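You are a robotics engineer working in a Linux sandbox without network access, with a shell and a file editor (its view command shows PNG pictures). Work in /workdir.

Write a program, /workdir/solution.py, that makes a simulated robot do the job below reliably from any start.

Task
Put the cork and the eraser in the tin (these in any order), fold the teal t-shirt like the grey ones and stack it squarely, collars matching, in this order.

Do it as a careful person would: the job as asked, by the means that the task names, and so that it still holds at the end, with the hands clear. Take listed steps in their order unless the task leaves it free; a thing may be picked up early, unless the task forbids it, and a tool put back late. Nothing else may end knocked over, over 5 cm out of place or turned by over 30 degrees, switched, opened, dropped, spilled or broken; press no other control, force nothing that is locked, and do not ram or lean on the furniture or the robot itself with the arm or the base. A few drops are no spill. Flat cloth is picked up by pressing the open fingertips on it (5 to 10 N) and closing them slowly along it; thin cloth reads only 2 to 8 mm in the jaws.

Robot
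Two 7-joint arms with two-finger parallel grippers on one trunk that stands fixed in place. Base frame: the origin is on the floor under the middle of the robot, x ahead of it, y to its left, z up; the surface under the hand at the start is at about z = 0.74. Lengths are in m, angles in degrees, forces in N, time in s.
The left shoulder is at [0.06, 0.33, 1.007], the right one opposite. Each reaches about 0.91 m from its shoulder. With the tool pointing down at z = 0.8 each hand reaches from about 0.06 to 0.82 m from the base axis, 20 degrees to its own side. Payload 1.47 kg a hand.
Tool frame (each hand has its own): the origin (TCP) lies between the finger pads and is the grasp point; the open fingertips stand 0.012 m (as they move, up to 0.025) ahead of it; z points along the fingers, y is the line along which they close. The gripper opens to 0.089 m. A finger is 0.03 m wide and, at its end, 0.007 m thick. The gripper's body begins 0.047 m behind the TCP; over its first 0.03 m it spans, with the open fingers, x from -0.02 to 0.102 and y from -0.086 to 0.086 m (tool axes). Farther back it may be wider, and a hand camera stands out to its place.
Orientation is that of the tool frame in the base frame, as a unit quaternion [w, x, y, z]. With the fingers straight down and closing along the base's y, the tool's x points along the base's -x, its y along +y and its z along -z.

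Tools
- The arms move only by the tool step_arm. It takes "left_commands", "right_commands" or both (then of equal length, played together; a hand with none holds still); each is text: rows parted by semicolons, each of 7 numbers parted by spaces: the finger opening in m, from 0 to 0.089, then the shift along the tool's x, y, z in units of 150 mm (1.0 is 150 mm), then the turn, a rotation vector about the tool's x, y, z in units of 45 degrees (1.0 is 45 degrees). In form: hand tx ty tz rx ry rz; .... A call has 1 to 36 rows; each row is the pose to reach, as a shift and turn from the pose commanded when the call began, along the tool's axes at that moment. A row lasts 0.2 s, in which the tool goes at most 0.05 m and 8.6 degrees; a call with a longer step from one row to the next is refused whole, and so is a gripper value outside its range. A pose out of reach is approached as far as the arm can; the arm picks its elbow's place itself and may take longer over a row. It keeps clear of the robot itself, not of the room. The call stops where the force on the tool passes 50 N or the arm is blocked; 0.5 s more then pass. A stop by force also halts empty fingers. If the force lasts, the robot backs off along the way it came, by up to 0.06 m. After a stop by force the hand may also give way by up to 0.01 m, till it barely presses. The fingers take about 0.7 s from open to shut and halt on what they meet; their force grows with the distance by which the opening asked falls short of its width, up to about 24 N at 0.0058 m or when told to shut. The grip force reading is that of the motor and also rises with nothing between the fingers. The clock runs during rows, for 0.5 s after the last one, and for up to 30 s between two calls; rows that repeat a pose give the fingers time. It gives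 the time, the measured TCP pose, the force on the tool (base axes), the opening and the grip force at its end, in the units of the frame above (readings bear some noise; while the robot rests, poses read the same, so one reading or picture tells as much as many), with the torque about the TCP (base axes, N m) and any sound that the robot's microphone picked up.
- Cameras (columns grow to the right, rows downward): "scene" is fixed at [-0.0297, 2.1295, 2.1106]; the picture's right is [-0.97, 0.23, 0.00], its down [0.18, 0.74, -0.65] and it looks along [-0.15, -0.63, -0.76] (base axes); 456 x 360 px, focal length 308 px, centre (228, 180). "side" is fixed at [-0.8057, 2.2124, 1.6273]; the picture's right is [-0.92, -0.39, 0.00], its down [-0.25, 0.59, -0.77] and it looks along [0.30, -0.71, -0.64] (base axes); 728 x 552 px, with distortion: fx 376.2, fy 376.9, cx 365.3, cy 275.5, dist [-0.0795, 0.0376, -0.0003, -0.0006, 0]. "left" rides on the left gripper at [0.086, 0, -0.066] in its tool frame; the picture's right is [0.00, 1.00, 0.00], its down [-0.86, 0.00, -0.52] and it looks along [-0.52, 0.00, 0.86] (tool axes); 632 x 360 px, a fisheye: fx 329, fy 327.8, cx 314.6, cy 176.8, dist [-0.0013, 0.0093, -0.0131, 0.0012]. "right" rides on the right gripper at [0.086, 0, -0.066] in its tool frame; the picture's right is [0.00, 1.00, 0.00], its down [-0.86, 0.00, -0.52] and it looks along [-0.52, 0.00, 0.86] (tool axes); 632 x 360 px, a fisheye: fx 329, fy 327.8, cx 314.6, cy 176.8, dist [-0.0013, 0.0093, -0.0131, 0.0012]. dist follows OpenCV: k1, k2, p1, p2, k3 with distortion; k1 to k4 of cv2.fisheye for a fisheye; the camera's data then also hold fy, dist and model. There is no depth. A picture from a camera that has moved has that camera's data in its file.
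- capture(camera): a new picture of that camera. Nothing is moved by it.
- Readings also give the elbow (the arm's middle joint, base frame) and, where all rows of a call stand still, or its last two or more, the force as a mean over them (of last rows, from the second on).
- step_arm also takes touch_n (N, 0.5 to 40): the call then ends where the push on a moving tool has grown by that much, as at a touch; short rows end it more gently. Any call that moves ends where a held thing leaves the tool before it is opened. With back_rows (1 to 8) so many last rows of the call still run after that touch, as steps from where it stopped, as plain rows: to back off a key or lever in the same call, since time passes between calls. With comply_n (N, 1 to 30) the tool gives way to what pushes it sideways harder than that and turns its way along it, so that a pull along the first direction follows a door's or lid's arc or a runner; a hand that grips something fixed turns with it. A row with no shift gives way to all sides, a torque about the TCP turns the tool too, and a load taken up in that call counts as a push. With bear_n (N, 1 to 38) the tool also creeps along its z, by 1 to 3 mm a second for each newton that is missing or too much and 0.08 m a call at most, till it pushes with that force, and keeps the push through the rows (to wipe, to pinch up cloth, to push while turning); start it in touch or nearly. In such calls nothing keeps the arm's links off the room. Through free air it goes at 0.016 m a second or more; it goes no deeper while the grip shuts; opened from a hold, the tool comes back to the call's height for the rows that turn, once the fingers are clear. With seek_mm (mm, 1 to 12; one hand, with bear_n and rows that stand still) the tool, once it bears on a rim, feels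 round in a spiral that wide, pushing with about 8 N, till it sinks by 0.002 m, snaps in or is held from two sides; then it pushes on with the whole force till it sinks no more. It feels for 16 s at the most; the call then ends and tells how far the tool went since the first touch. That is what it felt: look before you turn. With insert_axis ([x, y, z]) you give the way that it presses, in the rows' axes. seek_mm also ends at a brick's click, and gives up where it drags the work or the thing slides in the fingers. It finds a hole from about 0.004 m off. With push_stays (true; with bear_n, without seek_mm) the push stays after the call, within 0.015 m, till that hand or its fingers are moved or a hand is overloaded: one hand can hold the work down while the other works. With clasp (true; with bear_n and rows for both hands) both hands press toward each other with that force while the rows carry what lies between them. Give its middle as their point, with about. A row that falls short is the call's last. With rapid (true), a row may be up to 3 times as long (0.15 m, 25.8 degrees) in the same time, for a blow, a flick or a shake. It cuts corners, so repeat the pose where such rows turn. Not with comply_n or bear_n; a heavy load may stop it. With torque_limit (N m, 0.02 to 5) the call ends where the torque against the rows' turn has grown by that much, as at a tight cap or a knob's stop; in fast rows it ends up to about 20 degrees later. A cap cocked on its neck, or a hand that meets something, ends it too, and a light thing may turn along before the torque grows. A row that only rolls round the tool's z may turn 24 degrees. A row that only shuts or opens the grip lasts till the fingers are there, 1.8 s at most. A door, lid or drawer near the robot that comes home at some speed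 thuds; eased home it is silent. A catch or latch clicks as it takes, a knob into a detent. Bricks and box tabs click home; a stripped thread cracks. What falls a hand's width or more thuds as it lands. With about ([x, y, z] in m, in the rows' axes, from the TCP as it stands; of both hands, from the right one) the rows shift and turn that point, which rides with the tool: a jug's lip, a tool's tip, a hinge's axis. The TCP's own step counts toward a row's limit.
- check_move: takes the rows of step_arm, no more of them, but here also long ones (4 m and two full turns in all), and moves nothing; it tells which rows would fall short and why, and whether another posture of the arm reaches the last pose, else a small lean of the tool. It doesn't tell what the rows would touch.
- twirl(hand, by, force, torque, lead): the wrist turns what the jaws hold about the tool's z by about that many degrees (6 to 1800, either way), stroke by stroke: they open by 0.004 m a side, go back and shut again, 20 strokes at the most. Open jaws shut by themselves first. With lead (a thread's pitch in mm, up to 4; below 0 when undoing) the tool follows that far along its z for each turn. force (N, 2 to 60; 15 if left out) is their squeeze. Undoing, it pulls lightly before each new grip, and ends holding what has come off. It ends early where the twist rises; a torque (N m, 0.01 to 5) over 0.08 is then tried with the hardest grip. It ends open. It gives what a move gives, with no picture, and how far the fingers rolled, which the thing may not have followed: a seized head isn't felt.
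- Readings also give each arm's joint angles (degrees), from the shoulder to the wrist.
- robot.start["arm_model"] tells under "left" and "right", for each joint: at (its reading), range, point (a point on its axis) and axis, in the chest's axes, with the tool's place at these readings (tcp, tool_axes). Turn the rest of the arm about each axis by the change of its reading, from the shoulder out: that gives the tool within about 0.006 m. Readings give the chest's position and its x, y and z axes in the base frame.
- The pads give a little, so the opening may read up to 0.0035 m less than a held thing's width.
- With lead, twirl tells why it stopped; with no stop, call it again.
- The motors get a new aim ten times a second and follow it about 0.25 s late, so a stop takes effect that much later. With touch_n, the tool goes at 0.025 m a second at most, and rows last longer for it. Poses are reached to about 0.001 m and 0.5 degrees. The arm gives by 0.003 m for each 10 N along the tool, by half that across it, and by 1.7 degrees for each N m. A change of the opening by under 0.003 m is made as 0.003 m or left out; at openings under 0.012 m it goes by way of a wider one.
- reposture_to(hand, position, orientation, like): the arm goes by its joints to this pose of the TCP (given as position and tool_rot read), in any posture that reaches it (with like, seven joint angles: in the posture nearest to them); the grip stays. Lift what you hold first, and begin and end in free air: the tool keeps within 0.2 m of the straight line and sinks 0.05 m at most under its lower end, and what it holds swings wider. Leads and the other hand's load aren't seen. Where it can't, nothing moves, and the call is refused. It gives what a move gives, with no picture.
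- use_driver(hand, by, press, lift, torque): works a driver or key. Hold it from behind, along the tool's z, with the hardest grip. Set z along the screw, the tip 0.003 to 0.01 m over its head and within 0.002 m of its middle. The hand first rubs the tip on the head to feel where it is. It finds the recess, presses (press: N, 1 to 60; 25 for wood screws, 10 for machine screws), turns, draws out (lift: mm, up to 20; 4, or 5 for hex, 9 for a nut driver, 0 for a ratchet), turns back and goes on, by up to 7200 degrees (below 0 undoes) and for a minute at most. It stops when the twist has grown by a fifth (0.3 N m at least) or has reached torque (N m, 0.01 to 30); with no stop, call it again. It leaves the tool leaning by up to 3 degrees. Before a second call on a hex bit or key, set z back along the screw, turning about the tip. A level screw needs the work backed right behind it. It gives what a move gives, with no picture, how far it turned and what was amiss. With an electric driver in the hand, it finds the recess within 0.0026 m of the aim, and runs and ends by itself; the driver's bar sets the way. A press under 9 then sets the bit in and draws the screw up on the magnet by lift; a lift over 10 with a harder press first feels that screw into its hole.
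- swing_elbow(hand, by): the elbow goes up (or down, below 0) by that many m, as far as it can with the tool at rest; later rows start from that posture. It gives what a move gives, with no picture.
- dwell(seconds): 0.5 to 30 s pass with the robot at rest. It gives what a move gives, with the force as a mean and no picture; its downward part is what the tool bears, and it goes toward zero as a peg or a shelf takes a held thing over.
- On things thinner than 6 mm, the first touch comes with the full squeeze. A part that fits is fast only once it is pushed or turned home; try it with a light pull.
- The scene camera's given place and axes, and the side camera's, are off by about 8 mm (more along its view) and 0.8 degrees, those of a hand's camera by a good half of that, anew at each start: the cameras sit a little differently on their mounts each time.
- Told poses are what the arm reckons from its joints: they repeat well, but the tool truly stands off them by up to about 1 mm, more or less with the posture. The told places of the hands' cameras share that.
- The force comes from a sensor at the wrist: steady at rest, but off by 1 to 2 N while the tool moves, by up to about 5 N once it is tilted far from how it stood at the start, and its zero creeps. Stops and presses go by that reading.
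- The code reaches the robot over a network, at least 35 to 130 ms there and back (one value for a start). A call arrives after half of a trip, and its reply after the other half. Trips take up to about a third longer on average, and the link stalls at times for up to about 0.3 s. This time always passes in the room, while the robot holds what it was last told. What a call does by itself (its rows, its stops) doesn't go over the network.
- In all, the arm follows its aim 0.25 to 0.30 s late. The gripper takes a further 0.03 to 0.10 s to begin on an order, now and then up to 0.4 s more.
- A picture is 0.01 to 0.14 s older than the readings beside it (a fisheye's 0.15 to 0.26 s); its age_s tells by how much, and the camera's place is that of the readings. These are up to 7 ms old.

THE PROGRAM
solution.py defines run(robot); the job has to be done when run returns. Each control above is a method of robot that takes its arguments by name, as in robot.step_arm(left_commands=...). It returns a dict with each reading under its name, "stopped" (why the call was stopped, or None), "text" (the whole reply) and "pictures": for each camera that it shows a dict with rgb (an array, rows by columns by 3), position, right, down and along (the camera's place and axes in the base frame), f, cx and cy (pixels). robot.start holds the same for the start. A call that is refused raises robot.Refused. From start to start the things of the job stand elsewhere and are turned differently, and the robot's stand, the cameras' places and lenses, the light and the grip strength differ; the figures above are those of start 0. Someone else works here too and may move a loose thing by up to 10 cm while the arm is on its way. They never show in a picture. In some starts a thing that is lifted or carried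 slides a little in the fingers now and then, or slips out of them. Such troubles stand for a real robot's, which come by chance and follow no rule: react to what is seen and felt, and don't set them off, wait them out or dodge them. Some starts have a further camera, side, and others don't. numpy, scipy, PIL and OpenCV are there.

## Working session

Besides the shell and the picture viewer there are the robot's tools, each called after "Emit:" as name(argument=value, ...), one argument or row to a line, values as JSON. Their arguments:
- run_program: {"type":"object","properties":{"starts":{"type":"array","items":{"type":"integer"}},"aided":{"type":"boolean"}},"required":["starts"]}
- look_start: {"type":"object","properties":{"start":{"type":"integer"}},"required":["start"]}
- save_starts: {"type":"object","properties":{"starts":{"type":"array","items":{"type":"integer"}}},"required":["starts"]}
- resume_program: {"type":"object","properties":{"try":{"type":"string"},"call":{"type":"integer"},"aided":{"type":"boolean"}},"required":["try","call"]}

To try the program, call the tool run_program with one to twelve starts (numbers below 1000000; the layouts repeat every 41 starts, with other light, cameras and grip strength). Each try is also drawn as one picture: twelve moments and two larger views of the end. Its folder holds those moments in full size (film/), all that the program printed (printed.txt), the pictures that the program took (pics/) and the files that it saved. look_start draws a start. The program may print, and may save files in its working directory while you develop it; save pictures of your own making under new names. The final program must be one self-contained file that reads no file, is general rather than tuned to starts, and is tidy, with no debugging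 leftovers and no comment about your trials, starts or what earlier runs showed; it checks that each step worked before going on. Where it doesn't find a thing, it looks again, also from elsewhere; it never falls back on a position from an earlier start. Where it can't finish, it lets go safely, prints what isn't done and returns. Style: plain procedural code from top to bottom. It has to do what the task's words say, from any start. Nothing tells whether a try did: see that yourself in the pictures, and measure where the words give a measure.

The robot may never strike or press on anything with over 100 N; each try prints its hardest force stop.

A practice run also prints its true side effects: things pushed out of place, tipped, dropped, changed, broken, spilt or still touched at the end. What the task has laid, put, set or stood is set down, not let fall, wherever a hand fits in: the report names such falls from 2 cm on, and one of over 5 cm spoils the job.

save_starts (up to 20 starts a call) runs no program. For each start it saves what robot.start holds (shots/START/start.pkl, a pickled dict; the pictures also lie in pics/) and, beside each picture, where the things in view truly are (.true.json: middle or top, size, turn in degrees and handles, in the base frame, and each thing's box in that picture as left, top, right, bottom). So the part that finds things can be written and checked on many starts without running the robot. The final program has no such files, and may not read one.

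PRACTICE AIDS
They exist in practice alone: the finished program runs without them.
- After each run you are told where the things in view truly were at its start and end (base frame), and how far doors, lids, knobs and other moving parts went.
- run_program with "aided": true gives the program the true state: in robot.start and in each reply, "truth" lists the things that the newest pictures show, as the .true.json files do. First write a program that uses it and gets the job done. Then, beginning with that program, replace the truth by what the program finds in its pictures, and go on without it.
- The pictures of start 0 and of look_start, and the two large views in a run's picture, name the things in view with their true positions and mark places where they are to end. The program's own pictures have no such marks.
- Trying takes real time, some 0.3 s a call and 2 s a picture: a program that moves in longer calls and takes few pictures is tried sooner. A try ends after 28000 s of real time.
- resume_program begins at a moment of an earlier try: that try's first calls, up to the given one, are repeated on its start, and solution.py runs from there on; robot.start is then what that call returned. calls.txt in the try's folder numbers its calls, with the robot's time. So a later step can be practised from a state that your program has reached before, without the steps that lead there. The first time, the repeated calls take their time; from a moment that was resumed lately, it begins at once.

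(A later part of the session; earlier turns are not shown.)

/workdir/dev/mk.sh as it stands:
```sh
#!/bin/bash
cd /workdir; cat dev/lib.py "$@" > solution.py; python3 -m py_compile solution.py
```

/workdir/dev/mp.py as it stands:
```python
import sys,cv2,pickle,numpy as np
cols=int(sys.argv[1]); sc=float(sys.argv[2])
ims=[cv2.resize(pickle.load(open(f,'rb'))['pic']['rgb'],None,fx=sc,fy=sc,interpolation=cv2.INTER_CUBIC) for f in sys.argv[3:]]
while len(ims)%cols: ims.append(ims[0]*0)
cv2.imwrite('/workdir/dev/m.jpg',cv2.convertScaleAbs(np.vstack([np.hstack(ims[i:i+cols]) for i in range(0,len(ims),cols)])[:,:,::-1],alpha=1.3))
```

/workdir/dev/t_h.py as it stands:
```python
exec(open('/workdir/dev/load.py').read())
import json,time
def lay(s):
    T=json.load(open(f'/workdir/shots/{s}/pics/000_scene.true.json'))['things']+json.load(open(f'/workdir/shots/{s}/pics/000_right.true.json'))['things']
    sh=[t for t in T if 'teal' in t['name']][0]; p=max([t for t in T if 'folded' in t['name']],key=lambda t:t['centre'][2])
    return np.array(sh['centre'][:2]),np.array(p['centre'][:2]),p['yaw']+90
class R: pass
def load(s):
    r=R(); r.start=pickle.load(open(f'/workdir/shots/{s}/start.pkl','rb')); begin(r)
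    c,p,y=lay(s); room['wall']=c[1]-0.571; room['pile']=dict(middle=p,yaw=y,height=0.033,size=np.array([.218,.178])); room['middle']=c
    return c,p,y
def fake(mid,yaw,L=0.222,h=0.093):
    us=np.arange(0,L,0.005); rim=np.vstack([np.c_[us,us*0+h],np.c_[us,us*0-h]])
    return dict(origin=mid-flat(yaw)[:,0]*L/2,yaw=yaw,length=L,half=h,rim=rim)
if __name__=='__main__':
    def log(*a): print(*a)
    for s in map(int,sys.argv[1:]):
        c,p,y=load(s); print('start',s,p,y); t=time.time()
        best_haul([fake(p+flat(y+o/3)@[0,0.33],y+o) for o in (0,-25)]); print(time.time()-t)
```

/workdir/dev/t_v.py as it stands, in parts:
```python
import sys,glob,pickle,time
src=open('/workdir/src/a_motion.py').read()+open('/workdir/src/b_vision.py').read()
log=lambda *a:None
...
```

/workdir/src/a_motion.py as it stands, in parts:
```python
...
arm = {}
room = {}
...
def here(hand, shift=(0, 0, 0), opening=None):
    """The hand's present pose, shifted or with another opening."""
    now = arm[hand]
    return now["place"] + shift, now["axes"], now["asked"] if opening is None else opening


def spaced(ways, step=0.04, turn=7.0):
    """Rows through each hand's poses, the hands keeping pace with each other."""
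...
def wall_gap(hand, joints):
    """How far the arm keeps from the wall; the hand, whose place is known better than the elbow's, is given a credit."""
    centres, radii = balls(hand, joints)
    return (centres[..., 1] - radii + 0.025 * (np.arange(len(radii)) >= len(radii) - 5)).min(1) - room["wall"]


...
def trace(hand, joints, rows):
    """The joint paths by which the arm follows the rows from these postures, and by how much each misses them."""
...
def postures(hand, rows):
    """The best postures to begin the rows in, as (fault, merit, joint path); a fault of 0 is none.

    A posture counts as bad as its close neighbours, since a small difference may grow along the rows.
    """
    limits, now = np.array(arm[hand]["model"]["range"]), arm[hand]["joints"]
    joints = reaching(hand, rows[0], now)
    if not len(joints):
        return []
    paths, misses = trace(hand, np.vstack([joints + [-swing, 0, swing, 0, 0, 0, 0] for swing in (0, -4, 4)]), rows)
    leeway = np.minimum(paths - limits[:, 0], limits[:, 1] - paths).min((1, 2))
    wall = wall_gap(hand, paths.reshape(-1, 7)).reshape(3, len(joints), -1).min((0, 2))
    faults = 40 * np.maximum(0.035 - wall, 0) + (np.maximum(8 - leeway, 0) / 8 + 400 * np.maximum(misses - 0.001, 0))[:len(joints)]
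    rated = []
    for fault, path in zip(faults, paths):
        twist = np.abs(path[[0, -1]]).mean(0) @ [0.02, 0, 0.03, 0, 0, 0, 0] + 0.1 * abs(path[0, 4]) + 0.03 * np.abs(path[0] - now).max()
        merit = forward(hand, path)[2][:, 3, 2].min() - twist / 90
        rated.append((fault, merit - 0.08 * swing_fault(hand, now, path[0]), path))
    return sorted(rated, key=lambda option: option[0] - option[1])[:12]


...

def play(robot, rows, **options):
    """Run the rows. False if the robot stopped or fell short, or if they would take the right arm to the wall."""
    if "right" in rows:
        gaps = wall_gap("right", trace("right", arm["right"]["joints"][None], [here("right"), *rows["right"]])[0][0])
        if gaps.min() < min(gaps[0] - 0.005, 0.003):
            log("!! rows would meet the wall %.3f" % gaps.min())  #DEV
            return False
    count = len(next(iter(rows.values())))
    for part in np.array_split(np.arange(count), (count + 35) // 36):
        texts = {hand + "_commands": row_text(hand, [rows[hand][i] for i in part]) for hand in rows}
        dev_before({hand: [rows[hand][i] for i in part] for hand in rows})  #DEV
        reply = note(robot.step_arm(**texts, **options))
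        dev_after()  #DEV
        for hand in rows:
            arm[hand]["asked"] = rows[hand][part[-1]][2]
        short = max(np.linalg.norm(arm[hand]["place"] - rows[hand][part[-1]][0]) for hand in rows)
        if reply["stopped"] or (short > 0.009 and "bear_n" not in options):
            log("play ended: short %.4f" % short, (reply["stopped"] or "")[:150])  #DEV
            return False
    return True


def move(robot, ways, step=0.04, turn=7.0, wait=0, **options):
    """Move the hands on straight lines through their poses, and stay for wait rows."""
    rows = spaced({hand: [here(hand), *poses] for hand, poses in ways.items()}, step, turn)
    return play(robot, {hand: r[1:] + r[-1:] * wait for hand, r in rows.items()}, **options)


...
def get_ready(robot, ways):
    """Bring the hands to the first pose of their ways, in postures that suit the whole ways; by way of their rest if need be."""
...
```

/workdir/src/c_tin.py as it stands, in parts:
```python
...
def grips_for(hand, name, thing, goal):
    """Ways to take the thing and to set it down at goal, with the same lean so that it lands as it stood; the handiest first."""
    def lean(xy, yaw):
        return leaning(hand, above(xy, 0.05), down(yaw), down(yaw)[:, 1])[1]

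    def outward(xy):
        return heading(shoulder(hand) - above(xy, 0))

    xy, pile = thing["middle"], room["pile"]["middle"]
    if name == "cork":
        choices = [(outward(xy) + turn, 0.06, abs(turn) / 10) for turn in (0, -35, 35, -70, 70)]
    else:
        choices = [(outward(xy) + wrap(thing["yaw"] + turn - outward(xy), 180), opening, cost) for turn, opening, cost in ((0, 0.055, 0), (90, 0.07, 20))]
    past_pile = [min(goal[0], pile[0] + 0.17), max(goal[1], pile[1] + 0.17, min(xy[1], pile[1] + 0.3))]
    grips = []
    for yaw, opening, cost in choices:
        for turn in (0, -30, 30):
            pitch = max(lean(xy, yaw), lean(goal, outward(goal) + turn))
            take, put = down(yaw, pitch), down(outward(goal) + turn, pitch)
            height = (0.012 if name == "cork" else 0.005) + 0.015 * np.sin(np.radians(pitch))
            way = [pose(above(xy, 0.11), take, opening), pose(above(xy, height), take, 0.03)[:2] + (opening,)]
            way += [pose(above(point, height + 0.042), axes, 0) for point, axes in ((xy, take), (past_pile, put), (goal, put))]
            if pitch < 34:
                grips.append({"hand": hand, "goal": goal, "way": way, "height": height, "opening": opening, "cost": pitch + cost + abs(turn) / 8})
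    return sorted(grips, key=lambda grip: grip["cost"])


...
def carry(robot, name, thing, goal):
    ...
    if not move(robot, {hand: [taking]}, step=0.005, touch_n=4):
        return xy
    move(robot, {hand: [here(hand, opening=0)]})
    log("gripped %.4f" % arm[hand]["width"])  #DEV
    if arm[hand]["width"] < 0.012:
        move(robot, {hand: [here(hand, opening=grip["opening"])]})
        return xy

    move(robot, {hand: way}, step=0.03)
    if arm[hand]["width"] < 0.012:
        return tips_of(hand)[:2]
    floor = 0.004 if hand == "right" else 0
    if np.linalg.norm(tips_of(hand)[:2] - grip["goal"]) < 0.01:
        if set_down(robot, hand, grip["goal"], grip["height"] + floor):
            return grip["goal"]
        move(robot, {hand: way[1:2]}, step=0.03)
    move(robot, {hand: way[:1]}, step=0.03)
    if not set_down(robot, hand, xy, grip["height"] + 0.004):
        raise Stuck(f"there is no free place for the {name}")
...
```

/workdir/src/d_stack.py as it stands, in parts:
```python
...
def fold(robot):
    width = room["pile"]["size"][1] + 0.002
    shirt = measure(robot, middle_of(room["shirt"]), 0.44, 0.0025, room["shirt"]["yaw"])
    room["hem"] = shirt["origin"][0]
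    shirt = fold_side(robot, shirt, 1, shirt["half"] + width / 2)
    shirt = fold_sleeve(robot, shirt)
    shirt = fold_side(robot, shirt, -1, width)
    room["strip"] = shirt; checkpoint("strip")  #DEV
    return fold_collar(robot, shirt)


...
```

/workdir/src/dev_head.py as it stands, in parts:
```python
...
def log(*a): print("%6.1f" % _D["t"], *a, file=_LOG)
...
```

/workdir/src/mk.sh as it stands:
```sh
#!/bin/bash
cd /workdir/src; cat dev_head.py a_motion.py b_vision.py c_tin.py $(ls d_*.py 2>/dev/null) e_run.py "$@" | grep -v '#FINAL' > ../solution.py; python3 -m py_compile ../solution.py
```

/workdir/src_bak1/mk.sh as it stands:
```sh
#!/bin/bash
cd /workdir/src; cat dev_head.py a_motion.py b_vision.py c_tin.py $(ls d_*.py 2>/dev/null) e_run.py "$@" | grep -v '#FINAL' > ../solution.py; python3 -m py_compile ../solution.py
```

View /workdir/dev/m.jpg

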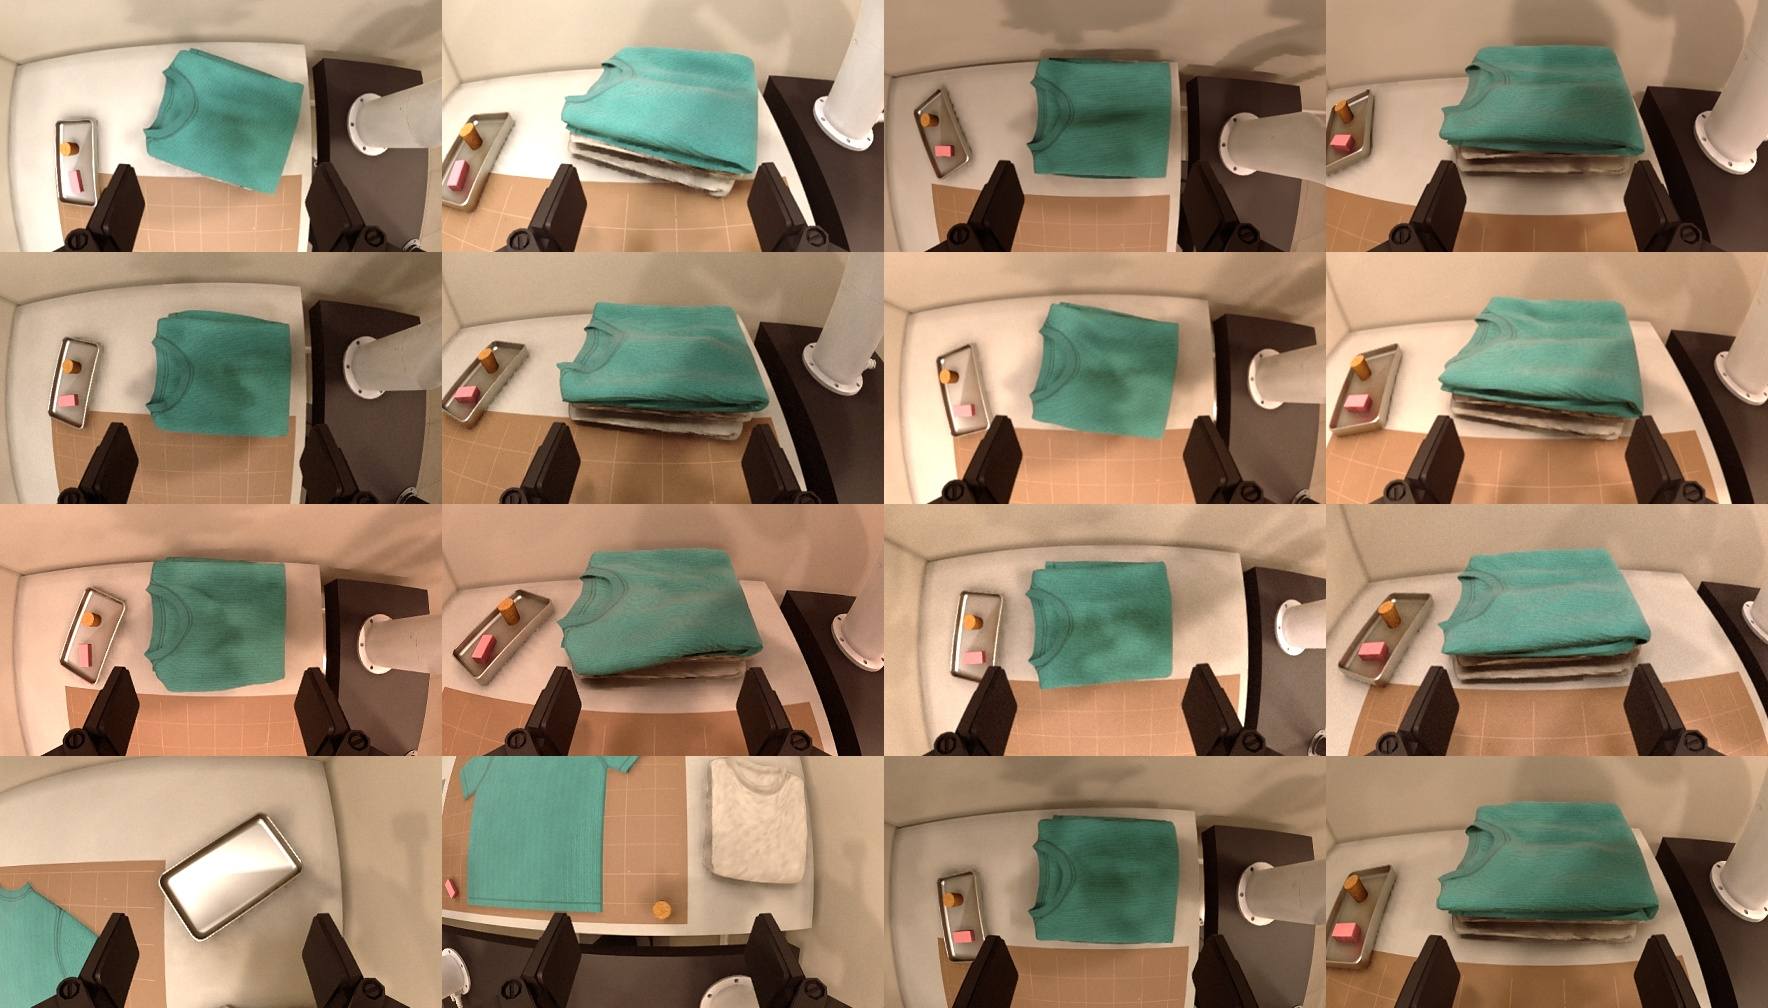

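```bash
cd /workdir; sed -n 18,62p runs/050_start6187/log.txt | cut -c1-220; cat dev/jl.py; python3 dev/jl.py 050_start6187 28 40 | cut -c1-220
```

```text
  16.8 swing right 0.00 low 0.122 0.122 0.122 wall 0.039 stray 0.006 2
  18.2 picture v05
  18.2 survey [0.4586 0.0744] -0.49911268161212274 {'middle': array([ 0.4035, -0.3626]), 'yaw': -3.723983118698328, 'height': 0.03158626818457582, 'size': array([0.219 , 0.1793]), 'score': 0.7549315466391197} {'middle': 
  18.2 == checkpoint survey
  18.2 plan ['right'] 0.00 gap 0.450 wall 0.038 faults 0.00 0.00
  18.2 swing right 0.00 low 0.122 0.122 0.122 wall 0.038 stray 0.092 2
  24.4 picture v06
  24.4 tin {'middle': array([ 0.6987, -0.3242]), 'yaw': 124, 'score': 0.9870706}
  24.4 grip 1 of 30 [0.] right 0.0
  24.4 plan ['right'] 0.00 gap 0.315 wall 0.086 faults 0.00 0.00
  24.4 swing right 0.73 low 0.122 0.111 0.111 wall 0.002 stray 0.109 2
  24.4 swing right 0.45 low 0.122 0.122 0.122 wall 0.009 stray 0.035 1
  24.4 swing right 0.20 low 0.122 0.122 0.122 wall 0.015 stray 0.009 0
  27.2 swing right 0.00 low 0.122 0.122 0.122 wall 0.056 stray 0.008 0
  28.6 swing right 0.00 low 0.122 0.111 0.111 wall 0.109 stray 0.029 1
  31.1 picture v07
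  31.1 hover cork [ 0.2564 -0.2043] {'middle': array([ 0.2506, -0.2093]), 'yaw': 53.19590377807617, 'rank': 1.971856330669341} opening 0.06
  32.5    elbow right off 0.060 wall 0.073 [-10. -58.  45. 167.  40.  68. -33.] [ -9. -51.  54. 173.  49.  55. -34.] [  1. -43.  41. 174.  37.  48. -26.]
  32.5 picture v08
  32.5 low {'middle': array([ 0.2527, -0.2124]), 'yaw': 17.445096969604492, 'rank': 1.9481315213587556}
  36.1 gripped 0.0277
  36.1 !! rows would meet the wall -0.038
  41.5 play ended: short 0.0038 stopped in row 8 (right hand): the force on the tool changed by as much as was asked; the commanded pose now lies on the row's line, as far along as t
  41.5 set down at -0.0043
  44.9 plan ['right'] 0.00 gap 0.451 wall 0.038 faults 0.00 0.00
  44.9 swing right 0.92 low 0.122 0.122 0.122 wall -0.003 stray 0.086 2
  44.9 swing right 0.00 low 0.122 0.122 0.122 wall 0.026 stray 0.018 1
  46.8 swing right 0.28 low 0.122 0.122 0.122 wall 0.013 stray 0.034 1
  46.8 swing right 0.00 low 0.122 0.122 0.122 wall 0.061 stray 0.006 0
  48.1 swing right 0.09 low 0.122 0.122 0.122 wall 0.018 stray 0.011 0
  51.2 picture v09
  51.2 tin {'middle': array([ 0.6971, -0.3226]), 'yaw': 124, 'score': 0.98861897}
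  51.2 after carry cork [ 0.2506 -0.2093] None
  51.2 plan ['right'] 0.00 gap 0.337 wall 0.069 faults 0.00 0.00
  51.2 swing right 1.64 low 0.122 0.122 0.122 wall -0.021 stray 0.114 2
  51.2 swing right 0.48 low 0.122 0.122 0.122 wall 0.008 stray 0.037 1
  51.2 swing right 0.13 low 0.122 0.122 0.122 wall 0.017 stray 0.025 0
  54.0 swing right 0.00 low 0.122 0.122 0.122 wall 0.109 stray 0.003 0
  55.2 swing right 0.00 low 0.122 0.122 0.122 wall 0.069 stray 0.031 1
  56.9 picture v10
  56.9 grip 1 of 30 [0.] right 0.0
  56.9 plan ['right'] 0.00 gap 0.313 wall 0.088 faults 0.00 0.00
  56.9 swing right 0.00 low 0.122 0.111 0.111 wall 0.040 stray 0.012 2
  60.1 picture v11
  60.1 hover cork [ 0.2506 -0.2073] {'middle': array([ 0.2512, -0.2084]), 'yaw': 33.12556076049805, 'rank': 2.0293755385022116} opening 0.06
exec(open('/workdir/dev/t_h.py').read().split("if __name__")[0])
def log(*a): pass
def recs(run):
    f=open('/workdir/runs/%s/joints.pkl'%run,'rb'); out=[]
    try:
        while 1: out.append(pickle.load(f))
    except EOFError: return out
if __name__=='__main__':
    run=sys.argv[1]; load(int(run.split('start')[1])%41)
    for t,rows,b,a in recs(run):
        if float(sys.argv[2])<=t<=float(sys.argv[3]):
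            for h in rows:
                q=b[h][None]
                for r in rows[h]: q=solve(h,q,r,3)[0]
                print('%.1f'%t,h[0],rows[h][-1][0].round(2),a[h].round().astype(int),'d',(a[h]-q[0]).round().astype(int),'wall %.3f'%wall_gap(h,a[h][None])[0],'elb',forward(h,a[h][None])[2][0,3].round(2))
31.1 r [ 0.26 -0.2   0.87] [-10 -58  45 167  40  68 -33] d [0 0 0 0 0 0 0] wall 0.111 elb [-0.16 -0.25  1.19]
32.5 r [ 0.25 -0.21  0.82] [  1 -43  41 174  37  48 -26] d [ 10   8 -13   1 -12  -7   8] wall 0.075 elb [-0.11 -0.3   1.25]
34.9 r [ 0.25 -0.21  0.78] [  8 -27  36 176  32  30 -21] d [  8   3 -11   1  -9  -3   6] wall 0.064 elb [-0.04 -0.31  1.29]
36.1 r [ 0.25 -0.21  0.78] [  8 -27  36 176  32  30 -21] d [0 0 0 0 0 0 0] wall 0.063 elb [-0.04 -0.31  1.29]
37.1 r [ 0.25 -0.21  0.82] [  9 -41  32 175  29  46 -20] d [1 0 0 0 0 0 1] wall 0.044 elb [-0.1  -0.33  1.26]
39.3 r [ 0.25 -0.21  0.79] [  8 -31  35 176  31  34 -20] d [0 1 0 0 0 0 0] wall 0.058 elb [-0.06 -0.32  1.28]
```

```bash
cd /workdir; grep -v "swing\|plan " runs/050_start6184/log.txt | cut -c1-210 | sed -n '/checkpoint tin/,$p' | head -90; ls runs/050_start6184/v*.pkl | wc -l
```

```text
  82.4 == checkpoint tin
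  85.6 picture v13
  85.6 cloth [0.2384 0.0679] yaw 0.1 len 0.4464 half 0.1645
  85.6    left  [164. 164. 165. 165. 165. 165. 213. 240. 257. 205. 124.] right [164. 164. 164. 165. 165. 165. 213. 241. 258. 207. 128.]
  85.6    end   [432. 444. 442. 435. 432. 434. 441. 445. 431.]
  93.4 picture v14
  93.4 still there? 307 [0.0016 0.0106 0.0353]
  98.2 pressed | l tip=[0.5698 0.3071 0.0029] F=[-1.2  0.9  5.9] w=0.0349 | r tip=[0.2585 0.2202 0.0013] F=[-0.7  0.3  5.8] w=0.0346
 100.8 pinched | l tip=[0.5703 0.29   0.0022] F=[-1.1  1.5  7.1] w=0.0040 | r tip=[0.2583 0.2031 0.0014] F=[0.3 1.4 4.9] w=0.0043
 106.3 over | l tip=[0.5665 0.0404 0.013 ] F=[ 0.   0.  -0.1] w=0.0036 | r tip=[0.2571 0.1131 0.0136] F=[0.1 0.5 0.4] w=0.0043
 120.2 picture v15
 121.7 picture v16
 121.7 cloth [0.2368 0.0345] yaw -0.4 len 0.4440 half 0.1260
 121.7    left  [126. 126. 126. 126. 127. 128. 129. 130. 130. 131. 130.] right [126. 126. 126. 126. 126. 126. 174. 202. 218. 168.  85.]
 121.7    end   [415. 424. 431. 443. 440. 433. 430. 432. 437.]
 124.1 picture v17
 124.1 still there? 325 [0.0007 0.001  0.0011]
 128.6 pressed | l tip=[0.2497 0.62   0.3148] F=[-0.1 -0.1 -0.1] w=0.0256 | r tip=[ 0.5667 -0.1686  0.0019] F=[-1.2 -0.5  5.7] w=0.0338
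 131.3 pinched | l tip=[0.2497 0.62   0.3148] F=[-0.1  0.  -0.2] w=0.0256 | r tip=[ 0.5671 -0.1519  0.0012] F=[-0.4 -1.3  5.8] w=0.0036
 135.1 over | l tip=[0.2497 0.6201 0.3148] F=[-0.3 -0.2 -0.2] w=0.0256 | r tip=[ 0.5644 -0.06    0.0137] F=[ 0.1  0.  -0.1] w=0.0036
 143.7 picture v18
 143.7 cloth [0.2364 0.0307] yaw 0.3 len 0.4434 half 0.1266
 143.7    left  [127. 127. 127. 126. 127. 128. 128. 128. 128. 128. 127.] right [126. 126. 127. 127. 127. 126. 138. 140. 139. 139.  83.]
 143.7    end   [415. 423. 431. 444. 437. 431. 430. 432. 441.]
 152.9 picture v19
 152.9 still there? 236 [0.002  0.0026 0.0032]
 157.7 pressed | l tip=[ 0.2579 -0.083   0.001 ] F=[-0.7  0.3  6.8] w=0.0346 | r tip=[ 0.5704 -0.0912  0.002 ] F=[-1.4 -0.1  6.1] w=0.0338
 160.4 pinched | l tip=[ 0.2581 -0.0671  0.0018] F=[ 0.1 -1.3  5.3] w=0.0040 | r tip=[ 0.5713 -0.0757  0.0033] F=[-0.1 -1.5  6.5] w=0.0036
 164.3 over | l tip=[0.2559 0.02   0.0137] F=[ 0.1  0.2 -0.4] w=0.0036 | r tip=[0.5668 0.0342 0.0262] F=[-0.1  0.   0.3] w=0.0036
 168.1    elbow left off 0.059 wall 0.544 [ -41.   14.   86.  164.  -14.    1. -124.] [ -63.   17.  100.  169.  -20.    2. -124.] [-58.  27.  86. 164. -62.  10. -93.]
 179.4 picture v20
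 179.4 cloth [0.2354 0.0637] yaw 0.9 len 0.4429 half 0.0918
 179.4    left  [92. 92. 92. 92. 92. 92. 92. 92. 92. 91. 90.] right [90. 92. 93. 92. 92. 92. 90. 91. 91. 91. 89.]
 179.4    end   [428. 441. 437. 431. 430. 432. 439. 441. 430.]
 179.4 == checkpoint strip
 186.4 picture v21
 186.4 still there? 234 [0.0027 0.0032 0.0035]
 191.2 pressed | l tip=[0.6583 0.1372 0.004 ] F=[-0.3  0.5  6.1] w=0.0403 | r tip=[0.6597 0.004  0.0033] F=[-0.5 -0.6  5.8] w=0.0400
 193.9 pinched | l tip=[0.6392 0.1359 0.0047] F=[ 0.4 -0.2  5.6] w=0.0025 | r tip=[0.6411 0.0037 0.0043] F=[1.4 0.1 6.1] w=0.0047
 196.2 tugged | l tip=[0.6951 0.1396 0.0093] F=[-0.2 -0.7  0.1] w=0.0022 | r tip=[0.6969 0.0028 0.0088] F=[-0.4  0.5  0.8] w=0.0014
 203.3 over | l tip=[0.3123 0.1331 0.027 ] F=[-0.2 -0.3  0.2] w=0.0022 | r tip=[ 0.314  -0.0029  0.0254] F=[0.  0.5 0.4] w=0.0014
 216.4 picture v22
 216.4 cloth [0.4937 0.0722] yaw 182.9 len 0.2197 half 0.0992
 216.4    left  [ 94.  97. 102. 102.  99.] right [ 99.  97.  99. 101. 104.]
 216.4    end   [211. 215. 214. 211. 209. 210. 214. 219. 203.]
 216.4 == checkpoint bundle
 218.6 picture v23
 220.2 picture v24
 220.2 pile {'middle': array([ 0.4002, -0.3682]), 'yaw': 2.793514921844462, 'height': 0.033268034253492534, 'size': array([0.2181, 0.1785]), 'score': 0.7518667257943119}
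 231.7 pressed | l tip=[0.2499 0.6201 0.315 ] F=[-0.2 -0.3 -0.2] w=0.0259 | r tip=[0.384  0.0673 0.0125] F=[-0.1 -0.6  3.5] w=0.0803
 240.3 slid | l tip=[0.2499 0.6202 0.3149] F=[-0.3 -0.4 -0.1] w=0.0259 | r tip=[ 0.4616 -0.033   0.0101] F=[-0.6  0.7  4.6] w=0.0803
 248.1 picture v25
 248.1 cloth [0.3661 0.0183] yaw -30.4 len 0.2160 half 0.0995
 248.1    left  [ 93.  96. 103. 101.  99.] right [ 98.  97. 100. 102. 104.]
 248.1    end   [213. 212. 214. 206. 204. 207. 210. 216. 199.]
 248.1 == checkpoint staged
 248.1 haul 44 0.02 (14, 12) 0.0
 254.8 picture v26
 254.8 still there? 271 [0.0013 0.0038 0.0058]
 261.4 pressed | l tip=[ 0.3589 -0.0639  0.0076] F=[-1.9  1.1  5.3] w=0.0540 | r tip=[ 0.4692 -0.1344  0.0072] F=[ 0.6 -0.3  4.8] w=0.0540
 264.1 pinched | l tip=[ 0.3733 -0.0425  0.0105] F=[-1.2 -1.8  5.7] w=0.0076 | r tip=[ 0.4825 -0.1121  0.0084] F=[-1.3 -0.7  6. ] w=0.0097
 270.8 hauled 26 | l tip=[ 0.328  -0.4142  0.0682] F=[ 1.5 -0.5  0.2] w=0.0072 | r tip=[ 0.4629 -0.4259  0.0648] F=[-1.6  0.7  0.1] w=0.0086
 273.6 stroked | l tip=[ 0.3273 -0.4342  0.0739] F=[ 0.  -0.1  0.3] w=0.0299 | r tip=[ 0.4644 -0.4497  0.0723] F=[0.  0.3 0.1] w=0.0295
 276.0 stroked | l tip=[ 0.3164 -0.4075  0.1331] F=[ 0.1 -0.3  0.1] w=0.0299 | r tip=[ 0.4705 -0.4288  0.1365] F=[ 0.2 -0.1 -0.2] w=0.0295
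 277.9 stroked | l tip=[ 0.3276 -0.4344  0.1098] F=[-0.3 -0.3  0. ] w=0.0202 | r tip=[ 0.4642 -0.4488  0.1069] F=[ 0.1  0.  -0.2] w=0.0194
 280.3 stroked | l tip=[ 0.3271 -0.435   0.0629] F=[-0.2 -0.1  2.4] w=0.0202 | r tip=[ 0.465  -0.4501  0.062 ] F=[0.  0.2 0.5] w=0.0194
 282.7 stroked | l tip=[ 0.3171 -0.4083  0.1613] F=[-0.2 -0.1 -0.1] w=0.0202 | r tip=[ 0.471  -0.4283  0.1653] F=[ 0.   0.1 -0.1] w=0.0194
 285.0 == checkpoint drawn
 295.0 picture v27
 295.0 stacked [ 0.2946 -0.3693] yaw 1.3 len 0.2193 half 0.1021
 295.0    left  [ 93.  96. 102. 104. 104.] right [ 96.  99. 103. 107. 109.]
 295.0    end   [211. 217. 209. 207. 206. 209. 219. 210. 203.]
 295.0 OFF [0.004  0.0012] -1.4935100335890334
 297.4 picture v28
28
```

```bash
cd /workdir; python3 dev/mp.py 3 1.0 runs/050_start6184/v{20,22,25,27}.pkl runs/050_start6180/v{23,24}.pkl; for r in runs/050_*; do echo $r; grep -A1 "  *pinched\| tugged" $r/log.txt | grep -B1 tugged | cut -c1-170; done
```

```text
runs/050_start6161
 186.8 pinched | l tip=[0.6408 0.1436 0.005 ] F=[1.7 0.2 6.3] w=0.0060 | r tip=[0.6467 0.0118 0.0055] F=[0.9 0.6 5.9] w=0.0028
 189.0 tugged | l tip=[0.6954 0.1463 0.0082] F=[ 0.1 -0.9  0.6] w=0.0040 | r tip=[0.7025 0.0088 0.0085] F=[-0.8  0.9  1.1] w=0.0028
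runs/050_start6176
 195.8 pinched | l tip=[0.6452 0.1344 0.0062] F=[ 1.3 -0.3  6.1] w=0.0055 | r tip=[0.6403 0.0033 0.0052] F=[1.5 1.  6. ] w=0.0027
 198.1 tugged | l tip=[0.7016 0.138  0.0092] F=[-0.6 -0.6  0.9] w=0.0055 | r tip=[ 0.6956 -0.0004  0.0079] F=[-0.3  1.   1.3] w=0.0027
runs/050_start6180
 191.4 pinched | l tip=[0.6416 0.1427 0.0044] F=[ 1.1 -0.5  5.6] w=0.0021 | r tip=[0.6461 0.0108 0.0054] F=[1.6 0.1 5.3] w=0.0044
 193.7 tugged | l tip=[0.697  0.1448 0.0089] F=[-0.5 -0.6  0.3] w=0.0021 | r tip=[0.7012 0.0075 0.0077] F=[-0.5  0.4  0.7] w=0.0044
runs/050_start6183
 200.9 pinched | l tip=[0.6401 0.1421 0.0047] F=[ 1.5 -0.4  6. ] w=0.0065 | r tip=[0.6444 0.0099 0.005 ] F=[1.5 0.5 5.7] w=0.0056
 203.9 tugged | l tip=[0.694  0.1444 0.0094] F=[-0.4 -0.8  0.6] w=0.0036 | r tip=[0.6998 0.0079 0.0091] F=[-0.6  0.9  1.9] w=0.0019
runs/050_start6184
 193.9 pinched | l tip=[0.6392 0.1359 0.0047] F=[ 0.4 -0.2  5.6] w=0.0025 | r tip=[0.6411 0.0037 0.0043] F=[1.4 0.1 6.1] w=0.0047
 196.2 tugged | l tip=[0.6951 0.1396 0.0093] F=[-0.2 -0.7  0.1] w=0.0022 | r tip=[0.6969 0.0028 0.0088] F=[-0.4  0.5  0.8] w=0.0014
runs/050_start6186
 187.3 pinched | l tip=[0.6412 0.1392 0.0055] F=[ 1.5 -0.4  6.1] w=0.0041 | r tip=[0.6436 0.0083 0.0055] F=[1.  0.4 5.7] w=0.0048
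 189.7 tugged | l tip=[0.6968 0.143  0.0087] F=[-0.3 -0.5  0.4] w=0.0036 | r tip=[0.6983 0.0046 0.0083] F=[-1.   0.6  0.7] w=0.0041
runs/050_start6187
runs/050_start6189
 184.5 pinched | l tip=[0.6409 0.1392 0.0051] F=[1.3 0.1 5.3] w=0.0049 | r tip=[0.6455 0.0066 0.0056] F=[0.4 0.9 6.3] w=0.0028
 186.7 tugged | l tip=[0.6966 0.1414 0.0097] F=[-0.5 -0.3  1. ] w=0.0024 | r tip=[0.7012 0.0048 0.0079] F=[-0.5  0.8  1. ] w=0.0028
```

View /workdir/dev/m.jpg

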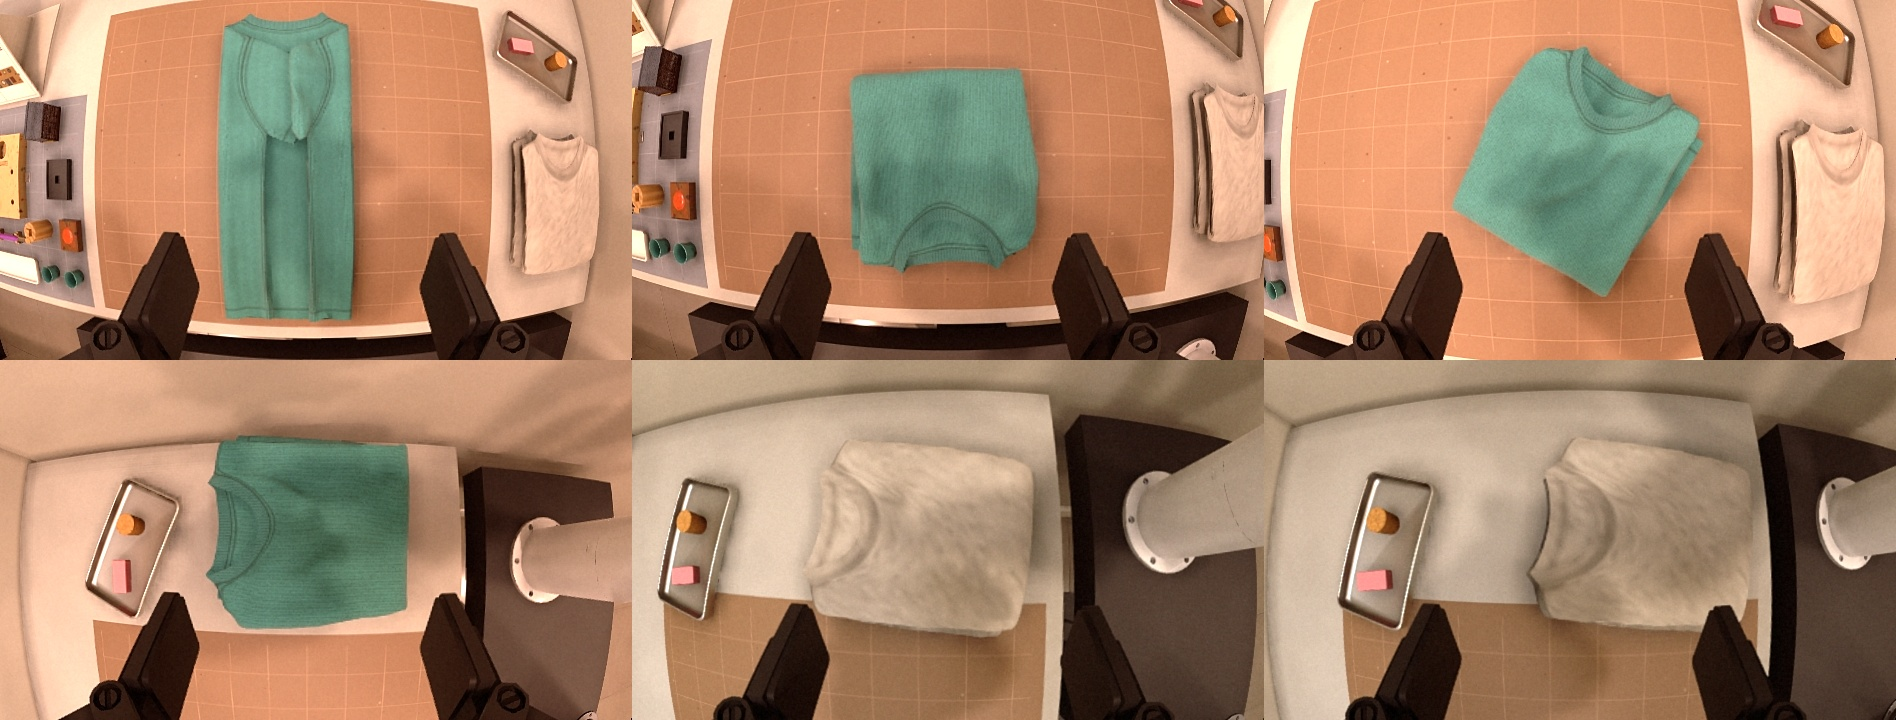

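```bash
cd /workdir; python3 - <<'EOF'
p='/workdir/src/a_motion.py'; s=open(p).read()
s=s.replace('''    leeway = np.minimum(paths - limits[:, 0], limits[:, 1] - paths).min((1, 2))
''','''    leeway = np.minimum(paths - limits[:, 0], np.minimum(limits[:, 1], 177) - paths).min((1, 2))
''')
s=s.replace('''def play(robot, rows, **options):
    """Run the rows. False if the robot stopped or fell short, or if they would take the right arm to the wall."""
    if "right" in rows:
        gaps = wall_gap("right", trace("right", arm["right"]["joints"][None], [here("right"), *rows["right"]])[0][0])
        if gaps.min() < min(gaps[0] - 0.005, 0.003):
            log("!! rows would meet the wall %.3f" % gaps.min())  #DEV
            return False
''','''def nears_wall(rows, margin):
    """Whether the rows would take the right arm closer to the wall than the margin."""
    gaps = wall_gap("right", trace("right", arm["right"]["joints"][None], [here("right"), *rows.get("right", [])])[0][0])
    return gaps.min() < min(gaps[0] - 0.005, margin)


def play(robot, rows, **options):
    """Run the rows. False if the robot stopped or fell short, or if they would take the right arm to the wall."""
    if nears_wall(rows, 0.003):
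        log("!! rows would meet the wall")  #DEV
        return False
''')
open(p,'w').write(s)
p='/workdir/src/c_tin.py'; s=open(p).read()
s=s.replace('''    move(robot, {hand: way}, step=0.03)
    if arm[hand]["width"] < 0.012:
''','''    if nears_wall(spaced({hand: way}), 0.02):
        log("!! new posture for carrying")  #DEV
        get_ready(robot, {hand: way})
    move(robot, {hand: way}, step=0.03)
    if arm[hand]["width"] < 0.012:
''')
open(p,'w').write(s)
p='/workdir/src/d_stack.py'; s=open(p).read()
s=s.replace('width = room["pile"]["size"][1] + 0.002','width = room["pile"]["size"][1] - 0.001')
open(p,'w').write(s)
EOF
grep -n "nears_wall(spaced" -B8 -A6 src/c_tin.py
```

```text
158-    if not move(robot, {hand: [taking]}, step=0.005, touch_n=4):
159-        return xy
160-    move(robot, {hand: [here(hand, opening=0)]})
161-    log("gripped %.4f" % arm[hand]["width"])  #DEV
162-    if arm[hand]["width"] < 0.012:
163-        move(robot, {hand: [here(hand, opening=grip["opening"])]})
164-        return xy
165-
166:    if nears_wall(spaced({hand: way}), 0.02):
167-        log("!! new posture for carrying")  #DEV
168-        get_ready(robot, {hand: way})
169-    move(robot, {hand: way}, step=0.03)
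170-    if arm[hand]["width"] < 0.012:
171-        return tips_of(hand)[:2]
172-    floor = 0.004 if hand == "right" else 0
```

```bash
cd /workdir; sed -i 's/height = (0.012 if name == "cork" else 0.005) + 0.015/height = (0.007 if name == "cork" else 0.005) + 0.015/' src/c_tin.py; src/mk.sh; cd dev; python3 sim.py tin 0 37 34 33 35 30 11; python3 -c "
import random; random.seed(5)
print([41*random.randrange(200,24000)+l for l in (37,35,23,13,14,7,12,24)])"
```

```text
37 refused 0 of 15 | cork: swing right low 0.121 0.121 0.121 wall 0.019 stray 0.010
33 refused 0 of 15 | cork: swing right low 0.121 0.121 0.121 wall 0.016 stray 0.015
[845088, 351405, 489891, 935797, 884179, 720295, 47162, 633761]
```

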